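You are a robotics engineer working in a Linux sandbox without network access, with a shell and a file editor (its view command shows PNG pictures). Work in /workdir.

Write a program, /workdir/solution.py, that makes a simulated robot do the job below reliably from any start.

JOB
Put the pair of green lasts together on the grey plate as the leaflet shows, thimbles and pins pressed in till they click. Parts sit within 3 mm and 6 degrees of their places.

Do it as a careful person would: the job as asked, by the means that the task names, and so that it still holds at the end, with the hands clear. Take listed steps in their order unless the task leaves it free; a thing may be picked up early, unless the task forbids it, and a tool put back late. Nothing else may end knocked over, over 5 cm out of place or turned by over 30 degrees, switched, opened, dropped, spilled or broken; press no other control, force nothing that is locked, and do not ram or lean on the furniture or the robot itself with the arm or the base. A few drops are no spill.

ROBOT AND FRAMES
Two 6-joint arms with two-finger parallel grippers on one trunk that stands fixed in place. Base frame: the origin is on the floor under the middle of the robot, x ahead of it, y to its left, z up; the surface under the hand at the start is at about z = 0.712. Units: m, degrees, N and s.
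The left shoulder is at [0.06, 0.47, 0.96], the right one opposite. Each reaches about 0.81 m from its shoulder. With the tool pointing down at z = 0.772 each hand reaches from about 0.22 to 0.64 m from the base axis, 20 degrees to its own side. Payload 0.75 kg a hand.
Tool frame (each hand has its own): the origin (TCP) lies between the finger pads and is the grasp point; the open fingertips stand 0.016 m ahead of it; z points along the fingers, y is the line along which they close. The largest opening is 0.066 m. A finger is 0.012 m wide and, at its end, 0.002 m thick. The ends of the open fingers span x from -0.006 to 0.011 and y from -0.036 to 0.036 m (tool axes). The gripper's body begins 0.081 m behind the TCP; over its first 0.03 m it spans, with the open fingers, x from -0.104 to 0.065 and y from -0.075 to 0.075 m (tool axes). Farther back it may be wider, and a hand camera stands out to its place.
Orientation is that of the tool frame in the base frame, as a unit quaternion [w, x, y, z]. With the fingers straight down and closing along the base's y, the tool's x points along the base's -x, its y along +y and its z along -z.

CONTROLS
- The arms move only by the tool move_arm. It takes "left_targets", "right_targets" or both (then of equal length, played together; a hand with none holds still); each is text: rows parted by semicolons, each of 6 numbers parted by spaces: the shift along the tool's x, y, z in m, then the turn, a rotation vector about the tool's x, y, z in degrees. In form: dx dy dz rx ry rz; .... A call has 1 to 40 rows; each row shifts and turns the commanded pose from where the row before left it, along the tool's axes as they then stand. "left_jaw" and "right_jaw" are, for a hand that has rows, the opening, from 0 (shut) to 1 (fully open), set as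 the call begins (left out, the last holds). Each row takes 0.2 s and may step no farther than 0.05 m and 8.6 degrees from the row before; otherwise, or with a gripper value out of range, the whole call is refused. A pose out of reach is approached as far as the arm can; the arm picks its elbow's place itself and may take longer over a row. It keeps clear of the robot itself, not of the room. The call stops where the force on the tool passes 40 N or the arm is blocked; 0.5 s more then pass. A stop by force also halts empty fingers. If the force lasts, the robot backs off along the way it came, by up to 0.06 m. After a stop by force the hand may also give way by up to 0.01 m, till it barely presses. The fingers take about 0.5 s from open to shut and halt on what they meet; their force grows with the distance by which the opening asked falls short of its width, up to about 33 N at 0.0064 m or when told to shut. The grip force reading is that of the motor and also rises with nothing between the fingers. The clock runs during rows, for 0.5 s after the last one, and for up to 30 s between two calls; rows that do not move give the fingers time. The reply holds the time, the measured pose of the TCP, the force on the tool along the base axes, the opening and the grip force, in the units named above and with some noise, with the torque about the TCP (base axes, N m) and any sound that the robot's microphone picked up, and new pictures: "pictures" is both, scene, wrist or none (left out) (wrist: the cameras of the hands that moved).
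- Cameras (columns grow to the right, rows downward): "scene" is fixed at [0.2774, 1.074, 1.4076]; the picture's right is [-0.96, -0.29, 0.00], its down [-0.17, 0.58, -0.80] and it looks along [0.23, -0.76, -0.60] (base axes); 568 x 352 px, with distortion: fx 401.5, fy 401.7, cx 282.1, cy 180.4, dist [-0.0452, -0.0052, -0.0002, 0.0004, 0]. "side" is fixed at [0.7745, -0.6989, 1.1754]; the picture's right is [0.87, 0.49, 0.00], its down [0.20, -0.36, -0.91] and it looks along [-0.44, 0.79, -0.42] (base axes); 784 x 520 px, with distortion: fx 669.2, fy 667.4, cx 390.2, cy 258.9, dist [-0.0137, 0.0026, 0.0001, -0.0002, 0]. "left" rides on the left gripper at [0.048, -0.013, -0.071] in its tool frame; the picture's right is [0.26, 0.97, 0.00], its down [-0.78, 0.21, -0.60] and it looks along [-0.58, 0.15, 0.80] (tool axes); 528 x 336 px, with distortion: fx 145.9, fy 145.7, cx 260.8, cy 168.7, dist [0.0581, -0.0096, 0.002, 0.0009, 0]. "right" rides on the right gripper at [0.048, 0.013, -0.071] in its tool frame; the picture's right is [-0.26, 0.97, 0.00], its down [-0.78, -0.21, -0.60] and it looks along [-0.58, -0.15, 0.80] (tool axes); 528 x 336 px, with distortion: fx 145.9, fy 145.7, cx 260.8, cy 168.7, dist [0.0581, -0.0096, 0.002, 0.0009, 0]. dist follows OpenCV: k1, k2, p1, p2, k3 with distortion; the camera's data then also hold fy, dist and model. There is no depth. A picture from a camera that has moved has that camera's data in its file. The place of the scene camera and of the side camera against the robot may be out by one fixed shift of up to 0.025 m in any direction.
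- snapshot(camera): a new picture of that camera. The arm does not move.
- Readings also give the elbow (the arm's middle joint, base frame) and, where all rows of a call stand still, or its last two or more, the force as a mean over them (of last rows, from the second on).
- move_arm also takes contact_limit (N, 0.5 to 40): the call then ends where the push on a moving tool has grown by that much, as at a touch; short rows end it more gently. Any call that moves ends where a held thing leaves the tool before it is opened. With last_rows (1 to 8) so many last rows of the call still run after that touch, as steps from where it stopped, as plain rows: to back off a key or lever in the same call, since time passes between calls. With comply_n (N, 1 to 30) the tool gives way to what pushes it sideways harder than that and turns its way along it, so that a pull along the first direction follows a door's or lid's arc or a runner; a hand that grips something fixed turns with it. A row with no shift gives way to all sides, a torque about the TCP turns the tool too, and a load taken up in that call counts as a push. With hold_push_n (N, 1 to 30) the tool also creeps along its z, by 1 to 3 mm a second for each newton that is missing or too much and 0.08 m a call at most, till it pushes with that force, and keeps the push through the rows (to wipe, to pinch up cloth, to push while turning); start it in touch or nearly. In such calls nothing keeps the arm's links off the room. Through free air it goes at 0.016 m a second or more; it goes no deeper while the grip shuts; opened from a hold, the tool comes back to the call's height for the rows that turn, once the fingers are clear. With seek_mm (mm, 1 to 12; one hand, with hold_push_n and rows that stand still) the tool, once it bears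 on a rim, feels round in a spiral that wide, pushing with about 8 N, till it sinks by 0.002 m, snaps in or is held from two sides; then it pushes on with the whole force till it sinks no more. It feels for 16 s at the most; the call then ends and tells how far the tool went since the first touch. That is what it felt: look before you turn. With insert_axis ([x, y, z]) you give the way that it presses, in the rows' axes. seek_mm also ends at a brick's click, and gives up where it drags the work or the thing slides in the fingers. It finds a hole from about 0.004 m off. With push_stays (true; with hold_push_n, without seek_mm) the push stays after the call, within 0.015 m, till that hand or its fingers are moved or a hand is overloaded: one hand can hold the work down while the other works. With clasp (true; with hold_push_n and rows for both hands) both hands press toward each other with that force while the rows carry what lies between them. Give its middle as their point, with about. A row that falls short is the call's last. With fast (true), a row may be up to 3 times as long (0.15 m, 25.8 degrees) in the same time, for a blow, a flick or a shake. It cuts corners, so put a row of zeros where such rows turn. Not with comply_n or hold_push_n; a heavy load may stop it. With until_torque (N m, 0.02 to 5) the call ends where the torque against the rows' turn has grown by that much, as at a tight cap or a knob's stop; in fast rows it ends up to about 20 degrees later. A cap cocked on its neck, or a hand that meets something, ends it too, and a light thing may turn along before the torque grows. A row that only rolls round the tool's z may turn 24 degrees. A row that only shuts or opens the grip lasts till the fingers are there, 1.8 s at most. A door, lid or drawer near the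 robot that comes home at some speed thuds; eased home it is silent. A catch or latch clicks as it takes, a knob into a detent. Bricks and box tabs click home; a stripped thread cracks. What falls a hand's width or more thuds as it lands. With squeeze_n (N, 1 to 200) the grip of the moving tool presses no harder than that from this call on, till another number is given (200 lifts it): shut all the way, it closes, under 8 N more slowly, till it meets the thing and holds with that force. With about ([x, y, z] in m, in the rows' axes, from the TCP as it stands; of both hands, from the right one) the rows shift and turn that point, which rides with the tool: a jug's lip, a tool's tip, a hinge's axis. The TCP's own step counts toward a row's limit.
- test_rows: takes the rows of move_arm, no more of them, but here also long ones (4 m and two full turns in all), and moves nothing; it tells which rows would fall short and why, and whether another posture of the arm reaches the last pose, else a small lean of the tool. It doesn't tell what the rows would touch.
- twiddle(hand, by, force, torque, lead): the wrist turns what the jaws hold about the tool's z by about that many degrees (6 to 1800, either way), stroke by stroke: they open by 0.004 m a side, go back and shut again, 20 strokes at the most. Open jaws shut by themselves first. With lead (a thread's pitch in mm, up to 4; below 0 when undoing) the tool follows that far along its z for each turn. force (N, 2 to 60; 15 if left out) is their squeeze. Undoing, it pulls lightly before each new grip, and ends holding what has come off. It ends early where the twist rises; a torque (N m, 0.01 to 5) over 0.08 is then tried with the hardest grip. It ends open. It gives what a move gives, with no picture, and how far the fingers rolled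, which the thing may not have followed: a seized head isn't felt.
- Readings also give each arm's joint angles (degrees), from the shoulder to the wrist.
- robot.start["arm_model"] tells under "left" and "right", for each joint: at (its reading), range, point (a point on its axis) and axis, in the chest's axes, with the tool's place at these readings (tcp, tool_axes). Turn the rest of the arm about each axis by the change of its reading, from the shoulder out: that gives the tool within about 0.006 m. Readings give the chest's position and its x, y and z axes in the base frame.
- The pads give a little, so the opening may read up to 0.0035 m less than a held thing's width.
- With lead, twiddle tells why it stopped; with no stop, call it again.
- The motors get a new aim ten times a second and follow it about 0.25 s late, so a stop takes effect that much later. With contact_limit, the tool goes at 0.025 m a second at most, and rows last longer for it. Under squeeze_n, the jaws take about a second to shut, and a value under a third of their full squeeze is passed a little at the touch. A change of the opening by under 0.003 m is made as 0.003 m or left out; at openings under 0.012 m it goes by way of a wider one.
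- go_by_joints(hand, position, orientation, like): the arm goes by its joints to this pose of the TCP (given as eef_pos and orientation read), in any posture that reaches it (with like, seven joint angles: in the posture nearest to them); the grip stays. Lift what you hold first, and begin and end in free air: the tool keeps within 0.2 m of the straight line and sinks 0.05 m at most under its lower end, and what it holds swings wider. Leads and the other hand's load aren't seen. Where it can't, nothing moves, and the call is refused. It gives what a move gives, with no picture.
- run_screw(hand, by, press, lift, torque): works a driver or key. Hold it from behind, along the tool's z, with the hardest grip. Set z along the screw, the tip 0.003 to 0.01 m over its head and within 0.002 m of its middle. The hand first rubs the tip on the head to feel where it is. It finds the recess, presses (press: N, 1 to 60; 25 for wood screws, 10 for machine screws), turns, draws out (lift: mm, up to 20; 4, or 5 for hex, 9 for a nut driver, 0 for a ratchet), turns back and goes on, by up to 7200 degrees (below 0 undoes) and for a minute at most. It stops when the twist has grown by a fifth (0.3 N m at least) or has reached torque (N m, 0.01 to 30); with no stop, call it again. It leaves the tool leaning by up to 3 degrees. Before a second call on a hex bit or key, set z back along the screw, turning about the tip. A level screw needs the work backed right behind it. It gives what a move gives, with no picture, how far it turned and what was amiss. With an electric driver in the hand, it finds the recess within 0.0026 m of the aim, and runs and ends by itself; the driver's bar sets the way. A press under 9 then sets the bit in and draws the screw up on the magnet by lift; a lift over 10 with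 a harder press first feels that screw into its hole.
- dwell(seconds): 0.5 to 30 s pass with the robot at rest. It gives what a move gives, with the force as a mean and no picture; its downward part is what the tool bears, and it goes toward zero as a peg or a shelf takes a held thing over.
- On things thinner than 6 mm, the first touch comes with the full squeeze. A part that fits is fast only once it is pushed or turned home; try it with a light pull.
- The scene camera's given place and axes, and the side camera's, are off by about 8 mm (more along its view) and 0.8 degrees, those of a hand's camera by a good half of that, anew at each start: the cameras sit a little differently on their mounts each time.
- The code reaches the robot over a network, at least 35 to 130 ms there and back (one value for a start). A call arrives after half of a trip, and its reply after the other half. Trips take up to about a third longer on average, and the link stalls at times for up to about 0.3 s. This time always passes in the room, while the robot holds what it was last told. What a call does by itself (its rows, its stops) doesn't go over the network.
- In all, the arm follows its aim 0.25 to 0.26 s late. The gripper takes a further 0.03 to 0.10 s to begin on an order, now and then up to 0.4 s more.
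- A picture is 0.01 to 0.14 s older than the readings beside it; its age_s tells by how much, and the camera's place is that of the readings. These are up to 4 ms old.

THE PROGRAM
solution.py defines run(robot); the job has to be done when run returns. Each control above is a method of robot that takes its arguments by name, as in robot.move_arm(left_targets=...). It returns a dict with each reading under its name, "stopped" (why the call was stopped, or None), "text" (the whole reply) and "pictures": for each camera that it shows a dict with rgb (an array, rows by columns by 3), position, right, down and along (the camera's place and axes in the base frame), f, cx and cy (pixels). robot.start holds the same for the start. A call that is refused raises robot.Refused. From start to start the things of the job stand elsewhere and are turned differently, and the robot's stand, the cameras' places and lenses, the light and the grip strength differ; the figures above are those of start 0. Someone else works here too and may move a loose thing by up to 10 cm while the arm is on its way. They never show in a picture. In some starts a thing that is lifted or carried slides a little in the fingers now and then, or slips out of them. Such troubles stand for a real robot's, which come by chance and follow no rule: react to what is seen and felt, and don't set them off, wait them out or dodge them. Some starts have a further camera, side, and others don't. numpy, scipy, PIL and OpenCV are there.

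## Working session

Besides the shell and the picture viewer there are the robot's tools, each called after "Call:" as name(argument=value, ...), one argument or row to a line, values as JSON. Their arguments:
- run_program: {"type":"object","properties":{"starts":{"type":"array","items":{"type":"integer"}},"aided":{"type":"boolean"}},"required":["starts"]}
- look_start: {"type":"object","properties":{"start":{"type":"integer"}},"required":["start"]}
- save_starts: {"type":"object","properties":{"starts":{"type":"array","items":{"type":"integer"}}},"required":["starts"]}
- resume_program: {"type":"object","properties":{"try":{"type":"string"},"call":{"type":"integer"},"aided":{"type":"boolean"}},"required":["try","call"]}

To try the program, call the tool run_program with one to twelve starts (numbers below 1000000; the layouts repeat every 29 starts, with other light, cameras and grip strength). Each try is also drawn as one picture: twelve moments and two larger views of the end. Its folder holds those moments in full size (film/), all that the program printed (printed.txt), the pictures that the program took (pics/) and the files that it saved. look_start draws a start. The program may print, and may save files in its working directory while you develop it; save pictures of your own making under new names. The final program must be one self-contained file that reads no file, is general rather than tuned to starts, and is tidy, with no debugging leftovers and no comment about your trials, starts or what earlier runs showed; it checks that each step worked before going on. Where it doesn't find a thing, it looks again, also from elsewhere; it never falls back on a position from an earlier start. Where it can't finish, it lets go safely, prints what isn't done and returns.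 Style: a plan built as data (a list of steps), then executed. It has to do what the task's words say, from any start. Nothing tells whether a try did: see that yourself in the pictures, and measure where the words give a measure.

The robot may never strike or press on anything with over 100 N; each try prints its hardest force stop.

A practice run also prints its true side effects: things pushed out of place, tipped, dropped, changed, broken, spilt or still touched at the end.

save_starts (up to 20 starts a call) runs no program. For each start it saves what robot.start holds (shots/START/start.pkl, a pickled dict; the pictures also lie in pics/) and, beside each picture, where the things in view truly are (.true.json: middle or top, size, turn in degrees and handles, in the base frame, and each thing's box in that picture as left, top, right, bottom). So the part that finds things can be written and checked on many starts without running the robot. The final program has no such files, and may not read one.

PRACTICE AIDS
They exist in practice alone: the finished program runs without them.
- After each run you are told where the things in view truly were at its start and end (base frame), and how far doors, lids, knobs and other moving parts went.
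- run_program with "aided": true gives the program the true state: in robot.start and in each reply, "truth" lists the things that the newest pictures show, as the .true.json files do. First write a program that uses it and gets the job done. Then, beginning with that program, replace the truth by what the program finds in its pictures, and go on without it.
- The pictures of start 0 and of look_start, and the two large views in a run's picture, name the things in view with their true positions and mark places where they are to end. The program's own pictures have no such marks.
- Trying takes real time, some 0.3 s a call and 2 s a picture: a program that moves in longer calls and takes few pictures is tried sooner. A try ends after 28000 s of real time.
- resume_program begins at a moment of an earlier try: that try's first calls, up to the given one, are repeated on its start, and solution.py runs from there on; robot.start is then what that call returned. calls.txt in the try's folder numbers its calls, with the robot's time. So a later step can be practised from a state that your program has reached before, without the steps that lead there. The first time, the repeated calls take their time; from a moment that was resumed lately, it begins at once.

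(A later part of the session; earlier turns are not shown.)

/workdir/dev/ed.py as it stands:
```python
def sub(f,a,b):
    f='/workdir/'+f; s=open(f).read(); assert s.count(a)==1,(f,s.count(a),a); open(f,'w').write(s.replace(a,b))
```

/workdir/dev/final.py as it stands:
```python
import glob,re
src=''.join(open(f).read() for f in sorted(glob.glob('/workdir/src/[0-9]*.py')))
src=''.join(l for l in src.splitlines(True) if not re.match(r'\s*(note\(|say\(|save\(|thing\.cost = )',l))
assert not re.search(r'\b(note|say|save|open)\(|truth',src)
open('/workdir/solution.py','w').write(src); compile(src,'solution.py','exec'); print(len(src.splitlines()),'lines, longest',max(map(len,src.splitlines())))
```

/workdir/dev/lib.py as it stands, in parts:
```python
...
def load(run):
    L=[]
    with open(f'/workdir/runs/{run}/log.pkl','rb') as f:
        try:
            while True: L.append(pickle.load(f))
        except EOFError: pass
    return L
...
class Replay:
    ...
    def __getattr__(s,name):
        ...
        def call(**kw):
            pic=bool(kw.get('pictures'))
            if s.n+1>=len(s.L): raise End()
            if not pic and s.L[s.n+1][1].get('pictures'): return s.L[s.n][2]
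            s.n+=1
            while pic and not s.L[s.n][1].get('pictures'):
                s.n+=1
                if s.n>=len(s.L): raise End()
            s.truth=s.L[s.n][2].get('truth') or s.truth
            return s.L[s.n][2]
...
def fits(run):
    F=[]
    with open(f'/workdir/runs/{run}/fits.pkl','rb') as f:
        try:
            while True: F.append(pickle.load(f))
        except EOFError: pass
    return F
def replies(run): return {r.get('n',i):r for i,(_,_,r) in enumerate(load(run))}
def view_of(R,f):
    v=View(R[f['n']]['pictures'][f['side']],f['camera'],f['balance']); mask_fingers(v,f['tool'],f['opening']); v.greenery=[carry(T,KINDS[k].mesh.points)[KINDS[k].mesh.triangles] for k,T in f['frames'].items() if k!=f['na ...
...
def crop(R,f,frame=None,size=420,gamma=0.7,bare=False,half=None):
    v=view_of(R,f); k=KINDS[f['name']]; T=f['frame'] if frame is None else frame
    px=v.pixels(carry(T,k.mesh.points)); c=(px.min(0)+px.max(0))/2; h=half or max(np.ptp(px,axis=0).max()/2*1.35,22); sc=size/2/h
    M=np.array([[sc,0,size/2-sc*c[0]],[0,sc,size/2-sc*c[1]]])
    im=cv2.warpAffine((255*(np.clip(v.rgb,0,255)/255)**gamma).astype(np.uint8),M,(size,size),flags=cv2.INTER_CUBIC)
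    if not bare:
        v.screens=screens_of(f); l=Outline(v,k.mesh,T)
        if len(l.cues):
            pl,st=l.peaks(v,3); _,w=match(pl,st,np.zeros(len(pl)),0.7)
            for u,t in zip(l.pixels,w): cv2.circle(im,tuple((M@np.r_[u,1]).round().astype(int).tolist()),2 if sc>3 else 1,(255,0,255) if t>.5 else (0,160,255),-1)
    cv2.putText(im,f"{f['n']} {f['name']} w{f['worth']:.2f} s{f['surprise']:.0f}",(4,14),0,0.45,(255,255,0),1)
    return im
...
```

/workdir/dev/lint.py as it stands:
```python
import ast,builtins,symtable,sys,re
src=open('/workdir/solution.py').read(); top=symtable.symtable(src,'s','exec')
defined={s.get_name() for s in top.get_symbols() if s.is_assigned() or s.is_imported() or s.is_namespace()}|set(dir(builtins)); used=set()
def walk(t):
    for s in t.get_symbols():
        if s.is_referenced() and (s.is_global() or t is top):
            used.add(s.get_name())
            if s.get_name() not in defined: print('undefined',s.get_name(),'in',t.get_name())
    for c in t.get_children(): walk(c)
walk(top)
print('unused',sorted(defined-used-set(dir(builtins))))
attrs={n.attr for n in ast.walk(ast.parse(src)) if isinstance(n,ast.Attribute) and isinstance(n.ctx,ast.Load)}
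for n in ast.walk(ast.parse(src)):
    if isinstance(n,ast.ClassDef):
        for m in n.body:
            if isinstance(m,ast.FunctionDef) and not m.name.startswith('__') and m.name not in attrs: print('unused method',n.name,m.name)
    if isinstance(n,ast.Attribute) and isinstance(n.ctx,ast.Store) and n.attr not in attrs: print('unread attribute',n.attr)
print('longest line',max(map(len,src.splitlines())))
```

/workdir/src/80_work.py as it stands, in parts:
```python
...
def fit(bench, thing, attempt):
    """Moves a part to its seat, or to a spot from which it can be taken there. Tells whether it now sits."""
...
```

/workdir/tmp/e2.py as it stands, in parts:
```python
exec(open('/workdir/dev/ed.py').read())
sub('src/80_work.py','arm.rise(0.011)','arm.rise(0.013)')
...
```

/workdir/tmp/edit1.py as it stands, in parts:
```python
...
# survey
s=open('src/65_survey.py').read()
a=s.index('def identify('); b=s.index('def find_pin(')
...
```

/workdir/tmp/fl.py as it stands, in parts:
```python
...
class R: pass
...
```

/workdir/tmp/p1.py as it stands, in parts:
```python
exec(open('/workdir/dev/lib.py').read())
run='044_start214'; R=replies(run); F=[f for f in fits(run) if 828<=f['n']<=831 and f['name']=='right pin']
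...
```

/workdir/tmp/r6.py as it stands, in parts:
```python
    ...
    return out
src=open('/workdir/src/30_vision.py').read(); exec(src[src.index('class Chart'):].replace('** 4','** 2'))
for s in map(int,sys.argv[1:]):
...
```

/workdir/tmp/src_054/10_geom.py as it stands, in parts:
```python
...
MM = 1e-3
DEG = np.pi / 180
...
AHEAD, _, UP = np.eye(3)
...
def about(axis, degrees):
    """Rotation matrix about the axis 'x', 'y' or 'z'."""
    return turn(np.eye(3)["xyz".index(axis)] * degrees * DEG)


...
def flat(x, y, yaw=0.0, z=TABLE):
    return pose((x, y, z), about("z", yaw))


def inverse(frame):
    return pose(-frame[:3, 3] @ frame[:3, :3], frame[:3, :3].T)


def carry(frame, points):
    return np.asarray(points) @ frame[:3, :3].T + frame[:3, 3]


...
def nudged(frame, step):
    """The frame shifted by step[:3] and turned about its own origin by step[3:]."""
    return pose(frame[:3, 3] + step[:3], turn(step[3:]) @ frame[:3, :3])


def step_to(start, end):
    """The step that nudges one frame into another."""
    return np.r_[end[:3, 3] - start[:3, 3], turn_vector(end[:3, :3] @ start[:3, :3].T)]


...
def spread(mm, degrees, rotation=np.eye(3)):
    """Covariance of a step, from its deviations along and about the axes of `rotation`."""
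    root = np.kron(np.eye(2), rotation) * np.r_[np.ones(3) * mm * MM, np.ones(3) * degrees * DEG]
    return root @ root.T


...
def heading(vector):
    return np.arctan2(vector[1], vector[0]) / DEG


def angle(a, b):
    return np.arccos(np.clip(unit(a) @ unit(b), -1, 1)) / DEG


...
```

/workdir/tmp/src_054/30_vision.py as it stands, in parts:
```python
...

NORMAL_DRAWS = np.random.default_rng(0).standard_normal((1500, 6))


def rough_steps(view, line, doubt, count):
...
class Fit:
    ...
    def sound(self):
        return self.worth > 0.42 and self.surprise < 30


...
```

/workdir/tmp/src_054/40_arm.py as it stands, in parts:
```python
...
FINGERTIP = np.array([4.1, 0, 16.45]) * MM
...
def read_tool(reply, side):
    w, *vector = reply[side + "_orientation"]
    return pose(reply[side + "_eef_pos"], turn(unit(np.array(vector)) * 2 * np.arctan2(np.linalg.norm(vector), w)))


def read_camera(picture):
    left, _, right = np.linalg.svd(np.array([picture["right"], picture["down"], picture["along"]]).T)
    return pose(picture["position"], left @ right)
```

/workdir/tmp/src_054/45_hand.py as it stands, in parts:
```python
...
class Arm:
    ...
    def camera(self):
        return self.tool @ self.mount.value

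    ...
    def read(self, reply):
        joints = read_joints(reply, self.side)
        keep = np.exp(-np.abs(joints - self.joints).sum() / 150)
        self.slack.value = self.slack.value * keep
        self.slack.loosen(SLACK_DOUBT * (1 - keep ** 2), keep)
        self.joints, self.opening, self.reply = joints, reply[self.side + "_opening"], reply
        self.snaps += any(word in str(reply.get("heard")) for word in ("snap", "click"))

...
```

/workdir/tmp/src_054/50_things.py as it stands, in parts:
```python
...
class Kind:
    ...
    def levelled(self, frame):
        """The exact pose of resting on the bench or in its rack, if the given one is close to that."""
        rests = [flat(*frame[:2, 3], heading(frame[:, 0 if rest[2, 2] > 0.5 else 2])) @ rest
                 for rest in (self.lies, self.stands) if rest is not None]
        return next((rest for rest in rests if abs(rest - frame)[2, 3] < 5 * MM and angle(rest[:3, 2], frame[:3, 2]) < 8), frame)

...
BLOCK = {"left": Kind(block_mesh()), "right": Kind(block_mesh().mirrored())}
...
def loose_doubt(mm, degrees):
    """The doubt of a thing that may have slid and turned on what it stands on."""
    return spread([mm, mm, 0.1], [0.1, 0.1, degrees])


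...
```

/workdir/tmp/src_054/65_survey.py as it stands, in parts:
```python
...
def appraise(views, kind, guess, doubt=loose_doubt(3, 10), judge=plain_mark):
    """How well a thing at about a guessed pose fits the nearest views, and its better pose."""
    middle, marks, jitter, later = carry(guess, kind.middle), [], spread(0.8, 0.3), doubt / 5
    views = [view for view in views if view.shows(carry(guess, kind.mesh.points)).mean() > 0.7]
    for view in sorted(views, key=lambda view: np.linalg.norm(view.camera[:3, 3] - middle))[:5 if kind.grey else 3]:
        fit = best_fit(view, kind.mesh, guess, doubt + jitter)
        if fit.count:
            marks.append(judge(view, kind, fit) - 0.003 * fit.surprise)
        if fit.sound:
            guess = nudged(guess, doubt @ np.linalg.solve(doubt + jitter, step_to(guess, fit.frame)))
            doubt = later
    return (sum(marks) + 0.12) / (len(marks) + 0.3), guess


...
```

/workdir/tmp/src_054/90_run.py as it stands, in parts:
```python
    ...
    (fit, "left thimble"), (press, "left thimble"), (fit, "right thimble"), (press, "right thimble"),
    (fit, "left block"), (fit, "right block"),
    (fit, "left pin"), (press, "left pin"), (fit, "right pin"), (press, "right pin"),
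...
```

Call:
resume_program(
  try="054_start255",
  call=714,
  aided=true,
)

```text
start 255: the program ran to its end; ended at 1854 s after 147 calls; force stops 0; side effects: none; picture: runs/057_start255/film.png
truly, at the start (base frame, m): heel plate middle [0.292, 0.196, 0.718], turned 180.0 degrees; left last body middle [0.428, 0.215, 0.744], turned -1.0 degrees; left instep block middle [0.321, 0.297, 0.727], turned 166.0 degrees; heel plate middle [0.294, -0.07, 0.718], turned -59.0 degrees; right last body middle [0.434, -0.093, 0.744], turned 4.0 degrees; right instep block middle [0.492, -0.314, 0.727], turned 4.0 degrees; pair tie middle [0.362, 0.361, 0.734], turned 4.0 degrees; steel thimble middle [0.327, -0.157, 0.719], turned -149.0 degrees; brass pin middle [0.382, -0.215, 0.745], turned -100.0 degrees; steel thimble middle [0.497, -0.16, 0.719], turned -79.0 degrees; brass pin middle [0.425, -0.223, 0.745], turned -100.0 degrees; tie rest middle [0.362, 0.361, 0.723], turned 4.0 degrees; heel strap middle [0.306, 0.454, 0.765], turned to 0.0 degrees (shut 0.0, open 150.0); right shoe last middle [0.357, 0.453, 0.748], turned -2.0 degrees; right lasted sandal middle [0.357, 0.451, 0.747], turned -2.0 degrees; pin rack middle [0.403, -0.219, 0.723], turned -100.0 degrees
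truly, at the end (base frame, m): heel plate middle [0.353, 0.112, 0.728], turned 1.0 degrees; left last body middle [0.403, 0.111, 0.756], turned -1.0 degrees; left instep block middle [0.412, 0.111, 0.771], turned -1.0 degrees; heel plate middle [0.354, 0.027, 0.728], turned 0.0 degrees; right last body middle [0.404, 0.028, 0.756], turned 0.0 degrees; right instep block middle [0.413, 0.027, 0.771], turned 1.0 degrees; pair tie middle [0.362, 0.361, 0.734], turned 4.0 degrees; steel thimble middle [0.363, 0.112, 0.774], turned -173.0 degrees; brass pin middle [0.382, -0.215, 0.745], turned -100.0 degrees; steel thimble middle [0.364, 0.027, 0.774], turned -124.0 degrees; brass pin middle [0.425, -0.223, 0.745], turned -100.0 degrees; heel strap middle [0.306, 0.454, 0.765], turned to 0.0 degrees (shut 0.0, open 150.0); right shoe last middle [0.357, 0.453, 0.748], turned -2.0 degrees; tie rest middle [0.362, 0.361, 0.723], turned 4.0 degrees; heel strap middle [0.306, 0.535, 0.765], turned to 0.0 degrees (shut 0.0, open 150.0); right lasted sandal middle [0.357, 0.451, 0.747], turned -2.0 degrees
truly, parts that move: heel strap turns from 0 (shut) to 150 (open) degrees: 0 at the start, 0 to 0 on the way, 0 at the end; heel strap turns from 0 (shut) to 150 (open) degrees: 0 at the start, 0 to 0 on the way, 0 at the end; heel strap turns from 0 (shut) to 150 (open) degrees: 0 at the start, 0 to 0 on the way, 0 at the end; heel strap turns from 0 (shut) to 150 (open) degrees: 0 at the start, 0 to 0 on the way, 0 at the end
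Not done: []
```

```bash
cd /workdir; cut -c1-170 runs/057_start255/notes.txt; cat > tmp/p2.py <<'E'
exec(open('/workdir/dev/lib.py').read())
run='057_start255'; R=replies(run); F=[f for f in fits(run) if f['name']=='right block']
for f in F[:16]: print(f['n'],f['side'],np.round(f['worth'],2),round(f['surprise'],1),f['count'],np.round(step_to(f['guess'],f['frame'])/([MM]*3+[DEG]*3),1), np.sqrt(np.diag(f['doubt']))/([MM]*3+[DEG]*3))
E
python3 tmp/p2.py
```

```text
  78 measured [0 1 1] r op 65.0 F [ 5 10 -1] d -0.1 1.4 -0.4 | -0.3 -2.5 0.8  T [403 111 756] y-1 t0 est [407.2 104.7 756.2] y-2 t2
  83 measured [1 1 1] r op 65.0 F [ -6 -10  -1] d -1.1 -1.1 -0.1 | 0.9 -0.4 -0.2  T [404  28 756] y0 t0 est [405.5  22.3 756. ] y-1 t1
saved 12 87
     inspect right block mark 0.78 at [ 516. -163.  716.]
  91 == right block cost 1.4 seat r op 65.0 F [-2  0  2]  T [ 521 -162  731] y-41 t6 est [ 518.4 -168.9  731.4] y-43 t7
 103 at grasp       r op 56.9 F [-8 -5  4] d -0.7 -0.9 0.3 | -0.2 0.2 -0.1  T [ 521 -162  731] y-41 t6 est [ 519.2 -168.7  731. ] y-42 t6
 104 eased          r op 56.9 F [7 8 2]  T [ 521 -162  731] y-41 t6 est [ 519.2 -168.7  731. ] y-42 t6
 109 lifted         r op 43.9 F [ 6  6 -4] d 0.6 -0.1 -0.6 | -0.5 -0.1 0.4  T [ 521 -162  751] y-42 t6 est [ 519.5 -168.   750.9] y-43 t6
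 119 hover          r op 43.9 F [1 2 3] d -3.4 0.5 0.4 | 0.1 -0.3 0.1  T [417  27 783] y0 t0 est [417.3  20.7 784. ] y-1 t0
 123 hover          r op 43.9 F [-5 -9  1] d 0.3 -0.9 -0.6 | 0.7 -0.3 0.1  T [413  28 784] y0 t1 est [413.4  22.1 785. ] y-1 t1
 136 down           r op 43.9 F [-1  0 14] d -0.7 -0.2 -0.2 | 0.0 0.1 0.1  T [413  27 771] y0 t0 est [414.2  21.2 772. ] y-1 t0
 144 measured [1 1 1] r op 66.0 F [ -8 -11  -1] d -1.1 -0.0 -0.6 | -0.2 0.4 -1.1  T [413  27 771] y1 t0 est [413.8  21.5 772.6] y0 t1
saved 13 144
83 right 0.56 2.6 26 [ 0.6 -2.6  0.1  0.8 -0.5 -0.9] [3.   3.39 3.09 0.89 0.9  4.18]
93 right 0.77 0.3 92 [ 1.2  0.1  0.4  0.6 -0.   0.3] [2.5  2.55 2.16 2.07 2.07 3.06]
93 right 0.77 0.2 92 [ 1.2  0.1  0.3  0.6 -0.1  0.4] [3.91 3.93 2.16 2.07 2.07 6.74]
95 right 0.78 0.8 152 [-0.4  0.3  0.5  0.2  0.5  0.2] [0.71 0.73 1.23 1.07 0.97 1.01]
95 right 0.78 0.4 152 [-0.4  0.3  0.5  0.2  0.5  0.2] [3.08 3.09 1.24 1.08 0.98 6.08]
98 right 0.77 0.3 198 [-0.1 -0.1  0.2 -0.1  0.2  0.1] [0.51 0.52 0.76 0.59 0.54 0.63]
98 right 0.77 0.2 198 [-0.2 -0.1  0.2 -0.1  0.2  0.1] [3.04 3.04 0.77 0.6  0.55 6.03]
107 right 0.77 0.4 176 [ 0.4  0.   0.3 -0.1  0.1 -0.3] [1.39 1.35 0.64 1.06 1.05 2.72]
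109 right 0.77 0.2 177 [ 0.  -0.   0.1  0.  -0.   0.1] [0.16 0.16 0.41 0.5  0.44 0.53]
109 right 0.77 0.0 177 [ 0.  -0.   0.1  0.  -0.   0.1] [2.39 2.3  3.64 6.53 6.82 5.05]
111 right 0.75 0.9 148 [ 0.1 -0.   0.3  0.  -0.1 -0.1] [0.14 0.16 0.42 0.48 0.45 0.55]
111 right 0.75 0.0 152 [ 0.1 -0.   0.3 -0.  -0.3 -0.1] [3.01 1.38 3.65 5.02 8.01 5.03]
115 right 0.7 1.3 97 [ 0.  -0.1  0.4  0.  -0.  -0.1] [0.14 0.16 0.42 0.48 0.45 0.55]
115 right 0.69 0.3 101 [ 0.6 -0.3  1.   0.4 -0.8 -1.6] [3.01 1.38 3.65 5.02 8.01 5.03]
119 right 0.71 1.2 85 [ 0.  -0.1  0.4 -0.  -0.   0. ] [0.14 0.16 0.42 0.47 0.45 0.55]
119 right 0.69 0.2 92 [ 0.7 -0.2  0.9  0.2 -1.2 -1.1] [3.01 1.38 3.65 5.02 8.01 5.03]
```

```bash
cd /workdir; cat > tmp/p3.py <<'E'
exec(open('/workdir/dev/lib.py').read())
run='057_start255'; R=replies(run); F=fits(run)
V=[]
for n in (89,90,91,93):
    G=[f for f in F if f['n']==n]
    if G: v=view_of(R,G[-1]); v.greenery=[]; print(n,v.camera[:3,3]/MM, np.array(R[n]['pictures']['right']['position'])/MM); V.append(v)
k=BLOCK['right']; doubt=loose_doubt(3, 10) + spread([5, 5, 2.5], 5)
mid=np.array([.5184,-.1689])
for yaw in range(-180,180,20):
    f=flat(0,0,yaw); f[:2,3]=mid-carry(f,k.middle)[:2]
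    m,g=appraise(V[:-1],k,f,doubt); m2,g2=appraise(V[:-1],k,k.levelled(g),doubt)
    print(yaw,round(m,2),np.round(carry(g,k.middle)/MM),round(heading(g[:,0])),round(angle(g[:3,2],UP)),'|',round(m2,2),round(heading(g2[:,0])),round(angle(g2[:3,2],UP)))
E
python3 tmp/p3.py
```

```text
89 [ 508.89 -237.67  859.08] [ 508.8 -237.5  861.1]
91 [ 493.82 -175.51  874.35] [ 489.2 -169.4  877.5]
93 [ 504.04 -178.64  887.39] [ 504.6 -174.4  892.2]
-180 0.35 [ 518. -169.  727.] -180 0 | 0.35 -180 0
-160 0.23 [ 518. -169.  727.] -160 0 | 0.23 -160 0
-140 0.25 [ 518. -169.  727.] -140 0 | 0.25 -140 0
-120 0.27 [ 518. -169.  727.] -120 0 | 0.27 -120 0
-100 0.53 [ 518. -169.  727.] -100 0 | 0.53 -100 0
-80 0.77 [ 518. -168.  731.] -43 7 | 0.78 -43 7
-60 0.78 [ 518. -168.  731.] -43 7 | 0.78 -43 7
-40 0.78 [ 518. -168.  731.] -43 7 | 0.78 -43 7
-20 0.78 [ 518. -168.  731.] -43 6 | 0.78 -43 7
0 0.76 [ 518. -168.  731.] -43 6 | 0.78 -43 7
20 0.29 [ 518. -169.  727.] 20 0 | 0.29 20 0
40 0.28 [ 518. -169.  727.] 40 0 | 0.28 40 0
60 0.31 [ 518. -169.  727.] 60 0 | 0.31 60 0
80 0.27 [ 518. -169.  727.] 80 0 | 0.27 80 0
100 0.35 [ 518. -169.  727.] 100 0 | 0.35 100 0
120 0.37 [ 518. -169.  727.] 120 0 | 0.37 120 0
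140 0.38 [ 518. -169.  727.] 140 0 | 0.38 140 0
160 0.35 [ 518. -169.  727.] 160 0 | 0.35 160 0
```

```bash
cd /workdir; sed -i 's/for yaw in range(-180,180,20):/for yaw,dx,dy in [(4,0,0),(4,8,0),(4,-8,0),(4,0,8),(4,0,-8),(4,-12,-12),(8,0,0),(-90,0,0),(-43,0,-28),(-43,-28,0)]:/; s/f\[:2,3\]=mid-carry(f,k.middle)\[:2\]/f[:2,3]=mid-carry(f,k.middle)[:2]+[dx*MM,dy*MM]/; s/print(yaw,round(m,2)/print(yaw,dx,dy,round(m,2)/' tmp/p3.py; python3 tmp/p3.py | tail -10; cat > tmp/e3.py <<'E'
exec(open('/workdir/dev/ed.py').read())
sub('src/65_survey.py','''        if fit.sound:
            guess = nudged(''','''        if fit.worth > FAIR:
            guess = nudged(''')
sub('src/30_vision.py','return self.worth > 0.42 and','return self.worth > FAIR and')
sub('src/30_vision.py','''NORMAL_DRAWS = np.random.default_rng(0).standard_normal((1500, 6))
''','''NORMAL_DRAWS = np.random.default_rng(0).standard_normal((1500, 6))
FAIR = 0.42
''')
E
python3 tmp/e3.py; echo; python3 tmp/p3.py | tail -10
```

```text
4 0 0 0.76 [ 518. -168.  731.] -43 6 | 0.78 -43 7
4 8 0 0.76 [ 518. -168.  731.] -43 7 | 0.78 -43 7
4 -8 0 0.51 [ 518. -169.  731.] -43 8 | 0.78 -43 7
4 0 8 0.76 [ 518. -169.  731.] -43 7 | 0.78 -43 7
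4 0 -8 0.75 [ 518. -168.  731.] -43 7 | 0.78 -43 7
4 -12 -12 0.33 [ 506. -181.  727.] 4 0 | 0.33 4 0
8 0 0 0.75 [ 518. -168.  731.] -43 6 | 0.78 -43 7
-90 0 0 0.76 [ 518. -168.  731.] -43 7 | 0.78 -43 7
-43 0 -28 0.29 [ 518. -197.  727.] -43 0 | 0.29 -43 0
-43 -28 0 0.75 [ 518. -169.  731.] -43 7 | 0.78 -43 7

4 0 0 0.76 [ 518. -168.  731.] -43 6 | 0.78 -43 7
4 8 0 0.76 [ 518. -168.  731.] -43 7 | 0.78 -43 7
4 -8 0 0.51 [ 518. -169.  731.] -43 8 | 0.78 -43 7
4 0 8 0.76 [ 518. -169.  731.] -43 7 | 0.78 -43 7
4 0 -8 0.75 [ 518. -168.  731.] -43 7 | 0.78 -43 7
4 -12 -12 0.33 [ 506. -181.  727.] 4 0 | 0.33 4 0
8 0 0 0.75 [ 518. -168.  731.] -43 6 | 0.78 -43 7
-90 0 0 0.76 [ 518. -168.  731.] -43 7 | 0.78 -43 7
-43 0 -28 0.29 [ 518. -197.  727.] -43 0 | 0.29 -43 0
-43 -28 0 0.75 [ 518. -169.  731.] -43 7 | 0.78 -43 7
```

```bash
cd /workdir; cat > tmp/p4.py <<'E'
exec(open('/workdir/dev/lib.py').read())
st=pickle.load(open('/workdir/runs/057_start255/state_12.pkl','rb'))['start']
mount=inverse(read_tool(st,'right'))@read_camera(st['pictures']['right'])
for n in (703,706,718,720,726,728,730,735,737,740,749):
    c=json.load(open(f'/workdir/runs/054_start255/pics/{n}_right.json')); C=read_camera(c); T=C@inverse(mount)
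    tgt=C[:3,3]+(0.11+BLOCK['right'].radius)*T[:3,:3]@about('y',-4)[:,2]
    print(n,'tip',carry(T,FINGERTIP)/MM,'z',T[:3,2],'jaw',round(heading(T[:3,1])),'target',tgt/MM)
E
python3 tmp/p4.py; sed -n 665,690p runs/054_start255/calls.txt | tr '\n' ';'
```

```text
703 tip [ 466.71 -314.72  742.73] z [ 0.11  0.02 -0.99] jaw 93 target [ 439.54 -302.78  675.99]
706 tip [ 470.36 -314.2   720.39] z [ 0.12  0.02 -0.99] jaw 93 target [ 443.66 -302.24  653.46]
718 tip [ 469.72 -315.44  713.89] z [ 0.12  0.02 -0.99] jaw 93 target [ 442.92 -303.45  647.02]
720 tip [ 470.6 -314.6  734.7] z [ 0.11  0.02 -0.99] jaw 93 target [ 443.68 -302.6   667.87]
726 tip [ 520.34 -152.74  801.67] z [ 0.06  0.43 -0.9 ] jaw 174 target [ 509.29 -154.73  729.5 ]
728 tip [ 532.79 -155.22  792.6 ] z [ 0.09  0.06 -0.99] jaw 106 target [ 502.62 -148.31  726.45]
730 tip [ 487.68 -146.05  800.01] z [ 0.27  0.05 -0.96] jaw 94 target [ 471.83 -132.73  729.97]
735 tip [ 520.54 -152.69  802.15] z [ 0.06  0.42 -0.9 ] jaw 174 target [ 509.68 -154.93  729.96]
737 tip [ 532.95 -155.37  793.61] z [ 0.09  0.06 -0.99] jaw 105 target [ 502.67 -148.31  727.52]
740 tip [ 486.65 -146.95  801.6 ] z [ 0.28  0.04 -0.96] jaw 94 target [ 471.08 -133.94  731.44]
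749 tip [ 486.35 -147.12  799.33] z [ 0.28  0.04 -0.96] jaw 94 target [ 470.76 -134.04  729.18]
665 1343.5 s move_arm;666 1348.7 s move_arm;667 1349.9 s move_arm;668 1356.5 s move_arm;669 1357.3 s go_by_joints;670 1364.6 s move_arm;671 1365.4 s move_arm;672 1369.9 s move_arm;673 1370.7 s move_arm;674 1375.3 s move_arm;675 1376.0 s move_arm;676 1377.6 s move_arm;677 1383.7 s move_arm;678 1384.5 s go_by_joints;679 1391.8 s move_arm;680 1392.5 s move_arm;681 1397.1 s move_arm;682 1397.9 s move_arm;683 1402.5 s move_arm;684 1403.3 s move_arm;685 1405.1 s move_arm;686 1411.1 s move_arm;687 1411.9 s go_by_joints;688 1419.2 s move_arm;689 1420.0 s move_arm;690 1424.6 s move_arm;
```

```bash
cd /workdir; sed -i 's/for yaw,dx,dy in \[.*\]:/for yaw,dx,dy in [(4,-9,14),(4,-12,14),(4,-9,10),(4,-12,18),(4,-6,14),(3,-10,15)]:/' tmp/p3.py; python3 tmp/p3.py | tail -6; echo old; sed "s|^run=|exec(open('/workdir/tmp/src_054/65_survey.py').read())\nrun=|" tmp/p3.py > tmp/p3o.py; python3 tmp/p3o.py | tail -6
```

```text
4 -9 14 0.75 [ 518. -169.  731.] -43 7 | 0.78 -43 7
4 -12 14 0.75 [ 518. -169.  731.] -43 7 | 0.78 -43 7
4 -9 10 0.75 [ 518. -169.  731.] -43 7 | 0.78 -43 7
4 -12 18 0.74 [ 518. -169.  731.] -43 7 | 0.78 -43 7
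4 -6 14 0.75 [ 518. -169.  731.] -43 7 | 0.78 -43 7
3 -10 15 0.75 [ 518. -169.  731.] -43 7 | 0.78 -43 7
old
4 -9 14 0.75 [ 518. -169.  731.] -43 7 | 0.78 -43 7
4 -12 14 0.7 [ 506. -155.  727.] 4 0 | 0.7 4 0
4 -9 10 0.75 [ 518. -169.  731.] -43 7 | 0.78 -43 7
4 -12 18 0.7 [ 506. -151.  727.] 4 0 | 0.7 4 0
4 -6 14 0.75 [ 518. -169.  731.] -43 7 | 0.78 -43 7
3 -10 15 0.75 [ 518. -169.  731.] -43 7 | 0.78 -43 7
```

```bash
cd /workdir; cat runs/0[2345]*/printed.txt | grep -E "left the tool|left the fingers" | sed -E 's/To (\w+) the (left |right )?([a-z ]+):.*/\1 \3/' | sort | uniq -c; echo; ls -d runs/0[2345]* | wc -l; grep -lE "the (left |right )?(pin|tie):.*(left the tool|left the fingers)" runs/0*/printed.txt; echo; for r in runs/04[3-9]* runs/054*; do n=$(grep -cE "left the tool|left the fingers" $r/printed.txt); [ $n -gt 0 ] && echo -n "$(basename $r): $(grep -E "left the tool|left the fingers" $r/printed.txt | sed -E 's/To (\w+) the (left |right )?([a-z ]+):.*/\3/' | tr '\n' ',') ; "; done
```

```text
      1 While recovering: the right arm was stopped: stopped in row 4 (right hand): the held thing left the tool; the commanded pose is now the measured one
     16 fit block
      9 fit body
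      2 fit heel plate
      5 fit thimble
      3 tuck heel plate

160

043_start202: block, ; 043_start207: body,body, ; 043_start210: body, ; 044_start214: thimble, ; 044_start220: block, ; 048_start224: block, ; 048_start228: block, ; 048_start230: block, ; 048_start232: heel plate, ; 049_start241: block, ; 049_start246: body, ; 054_start255: block, ; 054_start256: block, ; 054_start257: heel plate,body,body,thimble,block, ; 
```

```bash
cd /workdir; python3 dev/final.py && python3 dev/lint.py; grep -n "def is_fast" -A22 solution.py; cp solution.py tmp/final_058.py
```

```text
2219 lines, longest 149
unused ['_', 'block_hooks', 'opening', 'run', 'top', 'waist_grasps']
longest line 149
1830:def is_fast(bench, arm):
1831-    """Tugs at a thimble or a pin that is held over its hole. It is fast if the last comes along, which is then set down again."""
1832-    thing, start, spot = arm.held, arm.tool, arm.held.middle
1833-    if thing.kind not in PRESSES or np.hypot(*SEATS[thing.name].error(bench, thing)[:2]) > 0.02:
1834-        return False
1835-    last = bench.things[thing.name.split()[0] + " body"]
1836-    arm.rise(0.013)
1837-    fit = best_fit(bench.around(bench.photograph(arm), last), last.kind.mesh, last.frame, spread([1, 1, 6], [2, 2, 1]))
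1838-    fast = fit.sound and (carry(fit.frame @ inverse(last.frame), spot) - spot)[2] > 4.5 * MM
1839-    if fast:
1840-        arm.glide(start, arm.grasp.pad, LIGHT_TOUCH)
1841-        thing.pose.reset(inverse(arm.grasp.tool), spread(2, 3))
1842-    return fast
1843-
1844-
1845-def let_go(arm):
1846-    arm.held.detach()
1847-    arm.grip(min(arm.grasp.width + 8 * MM, arm.grasp.opening))
1848-    arm.rise(0.03)
1849-
1850-
1851-def confirm(bench, arm, thing):
1852-    """Makes sure that a thing lies under the fingers, and the way round it was thought to."""
```

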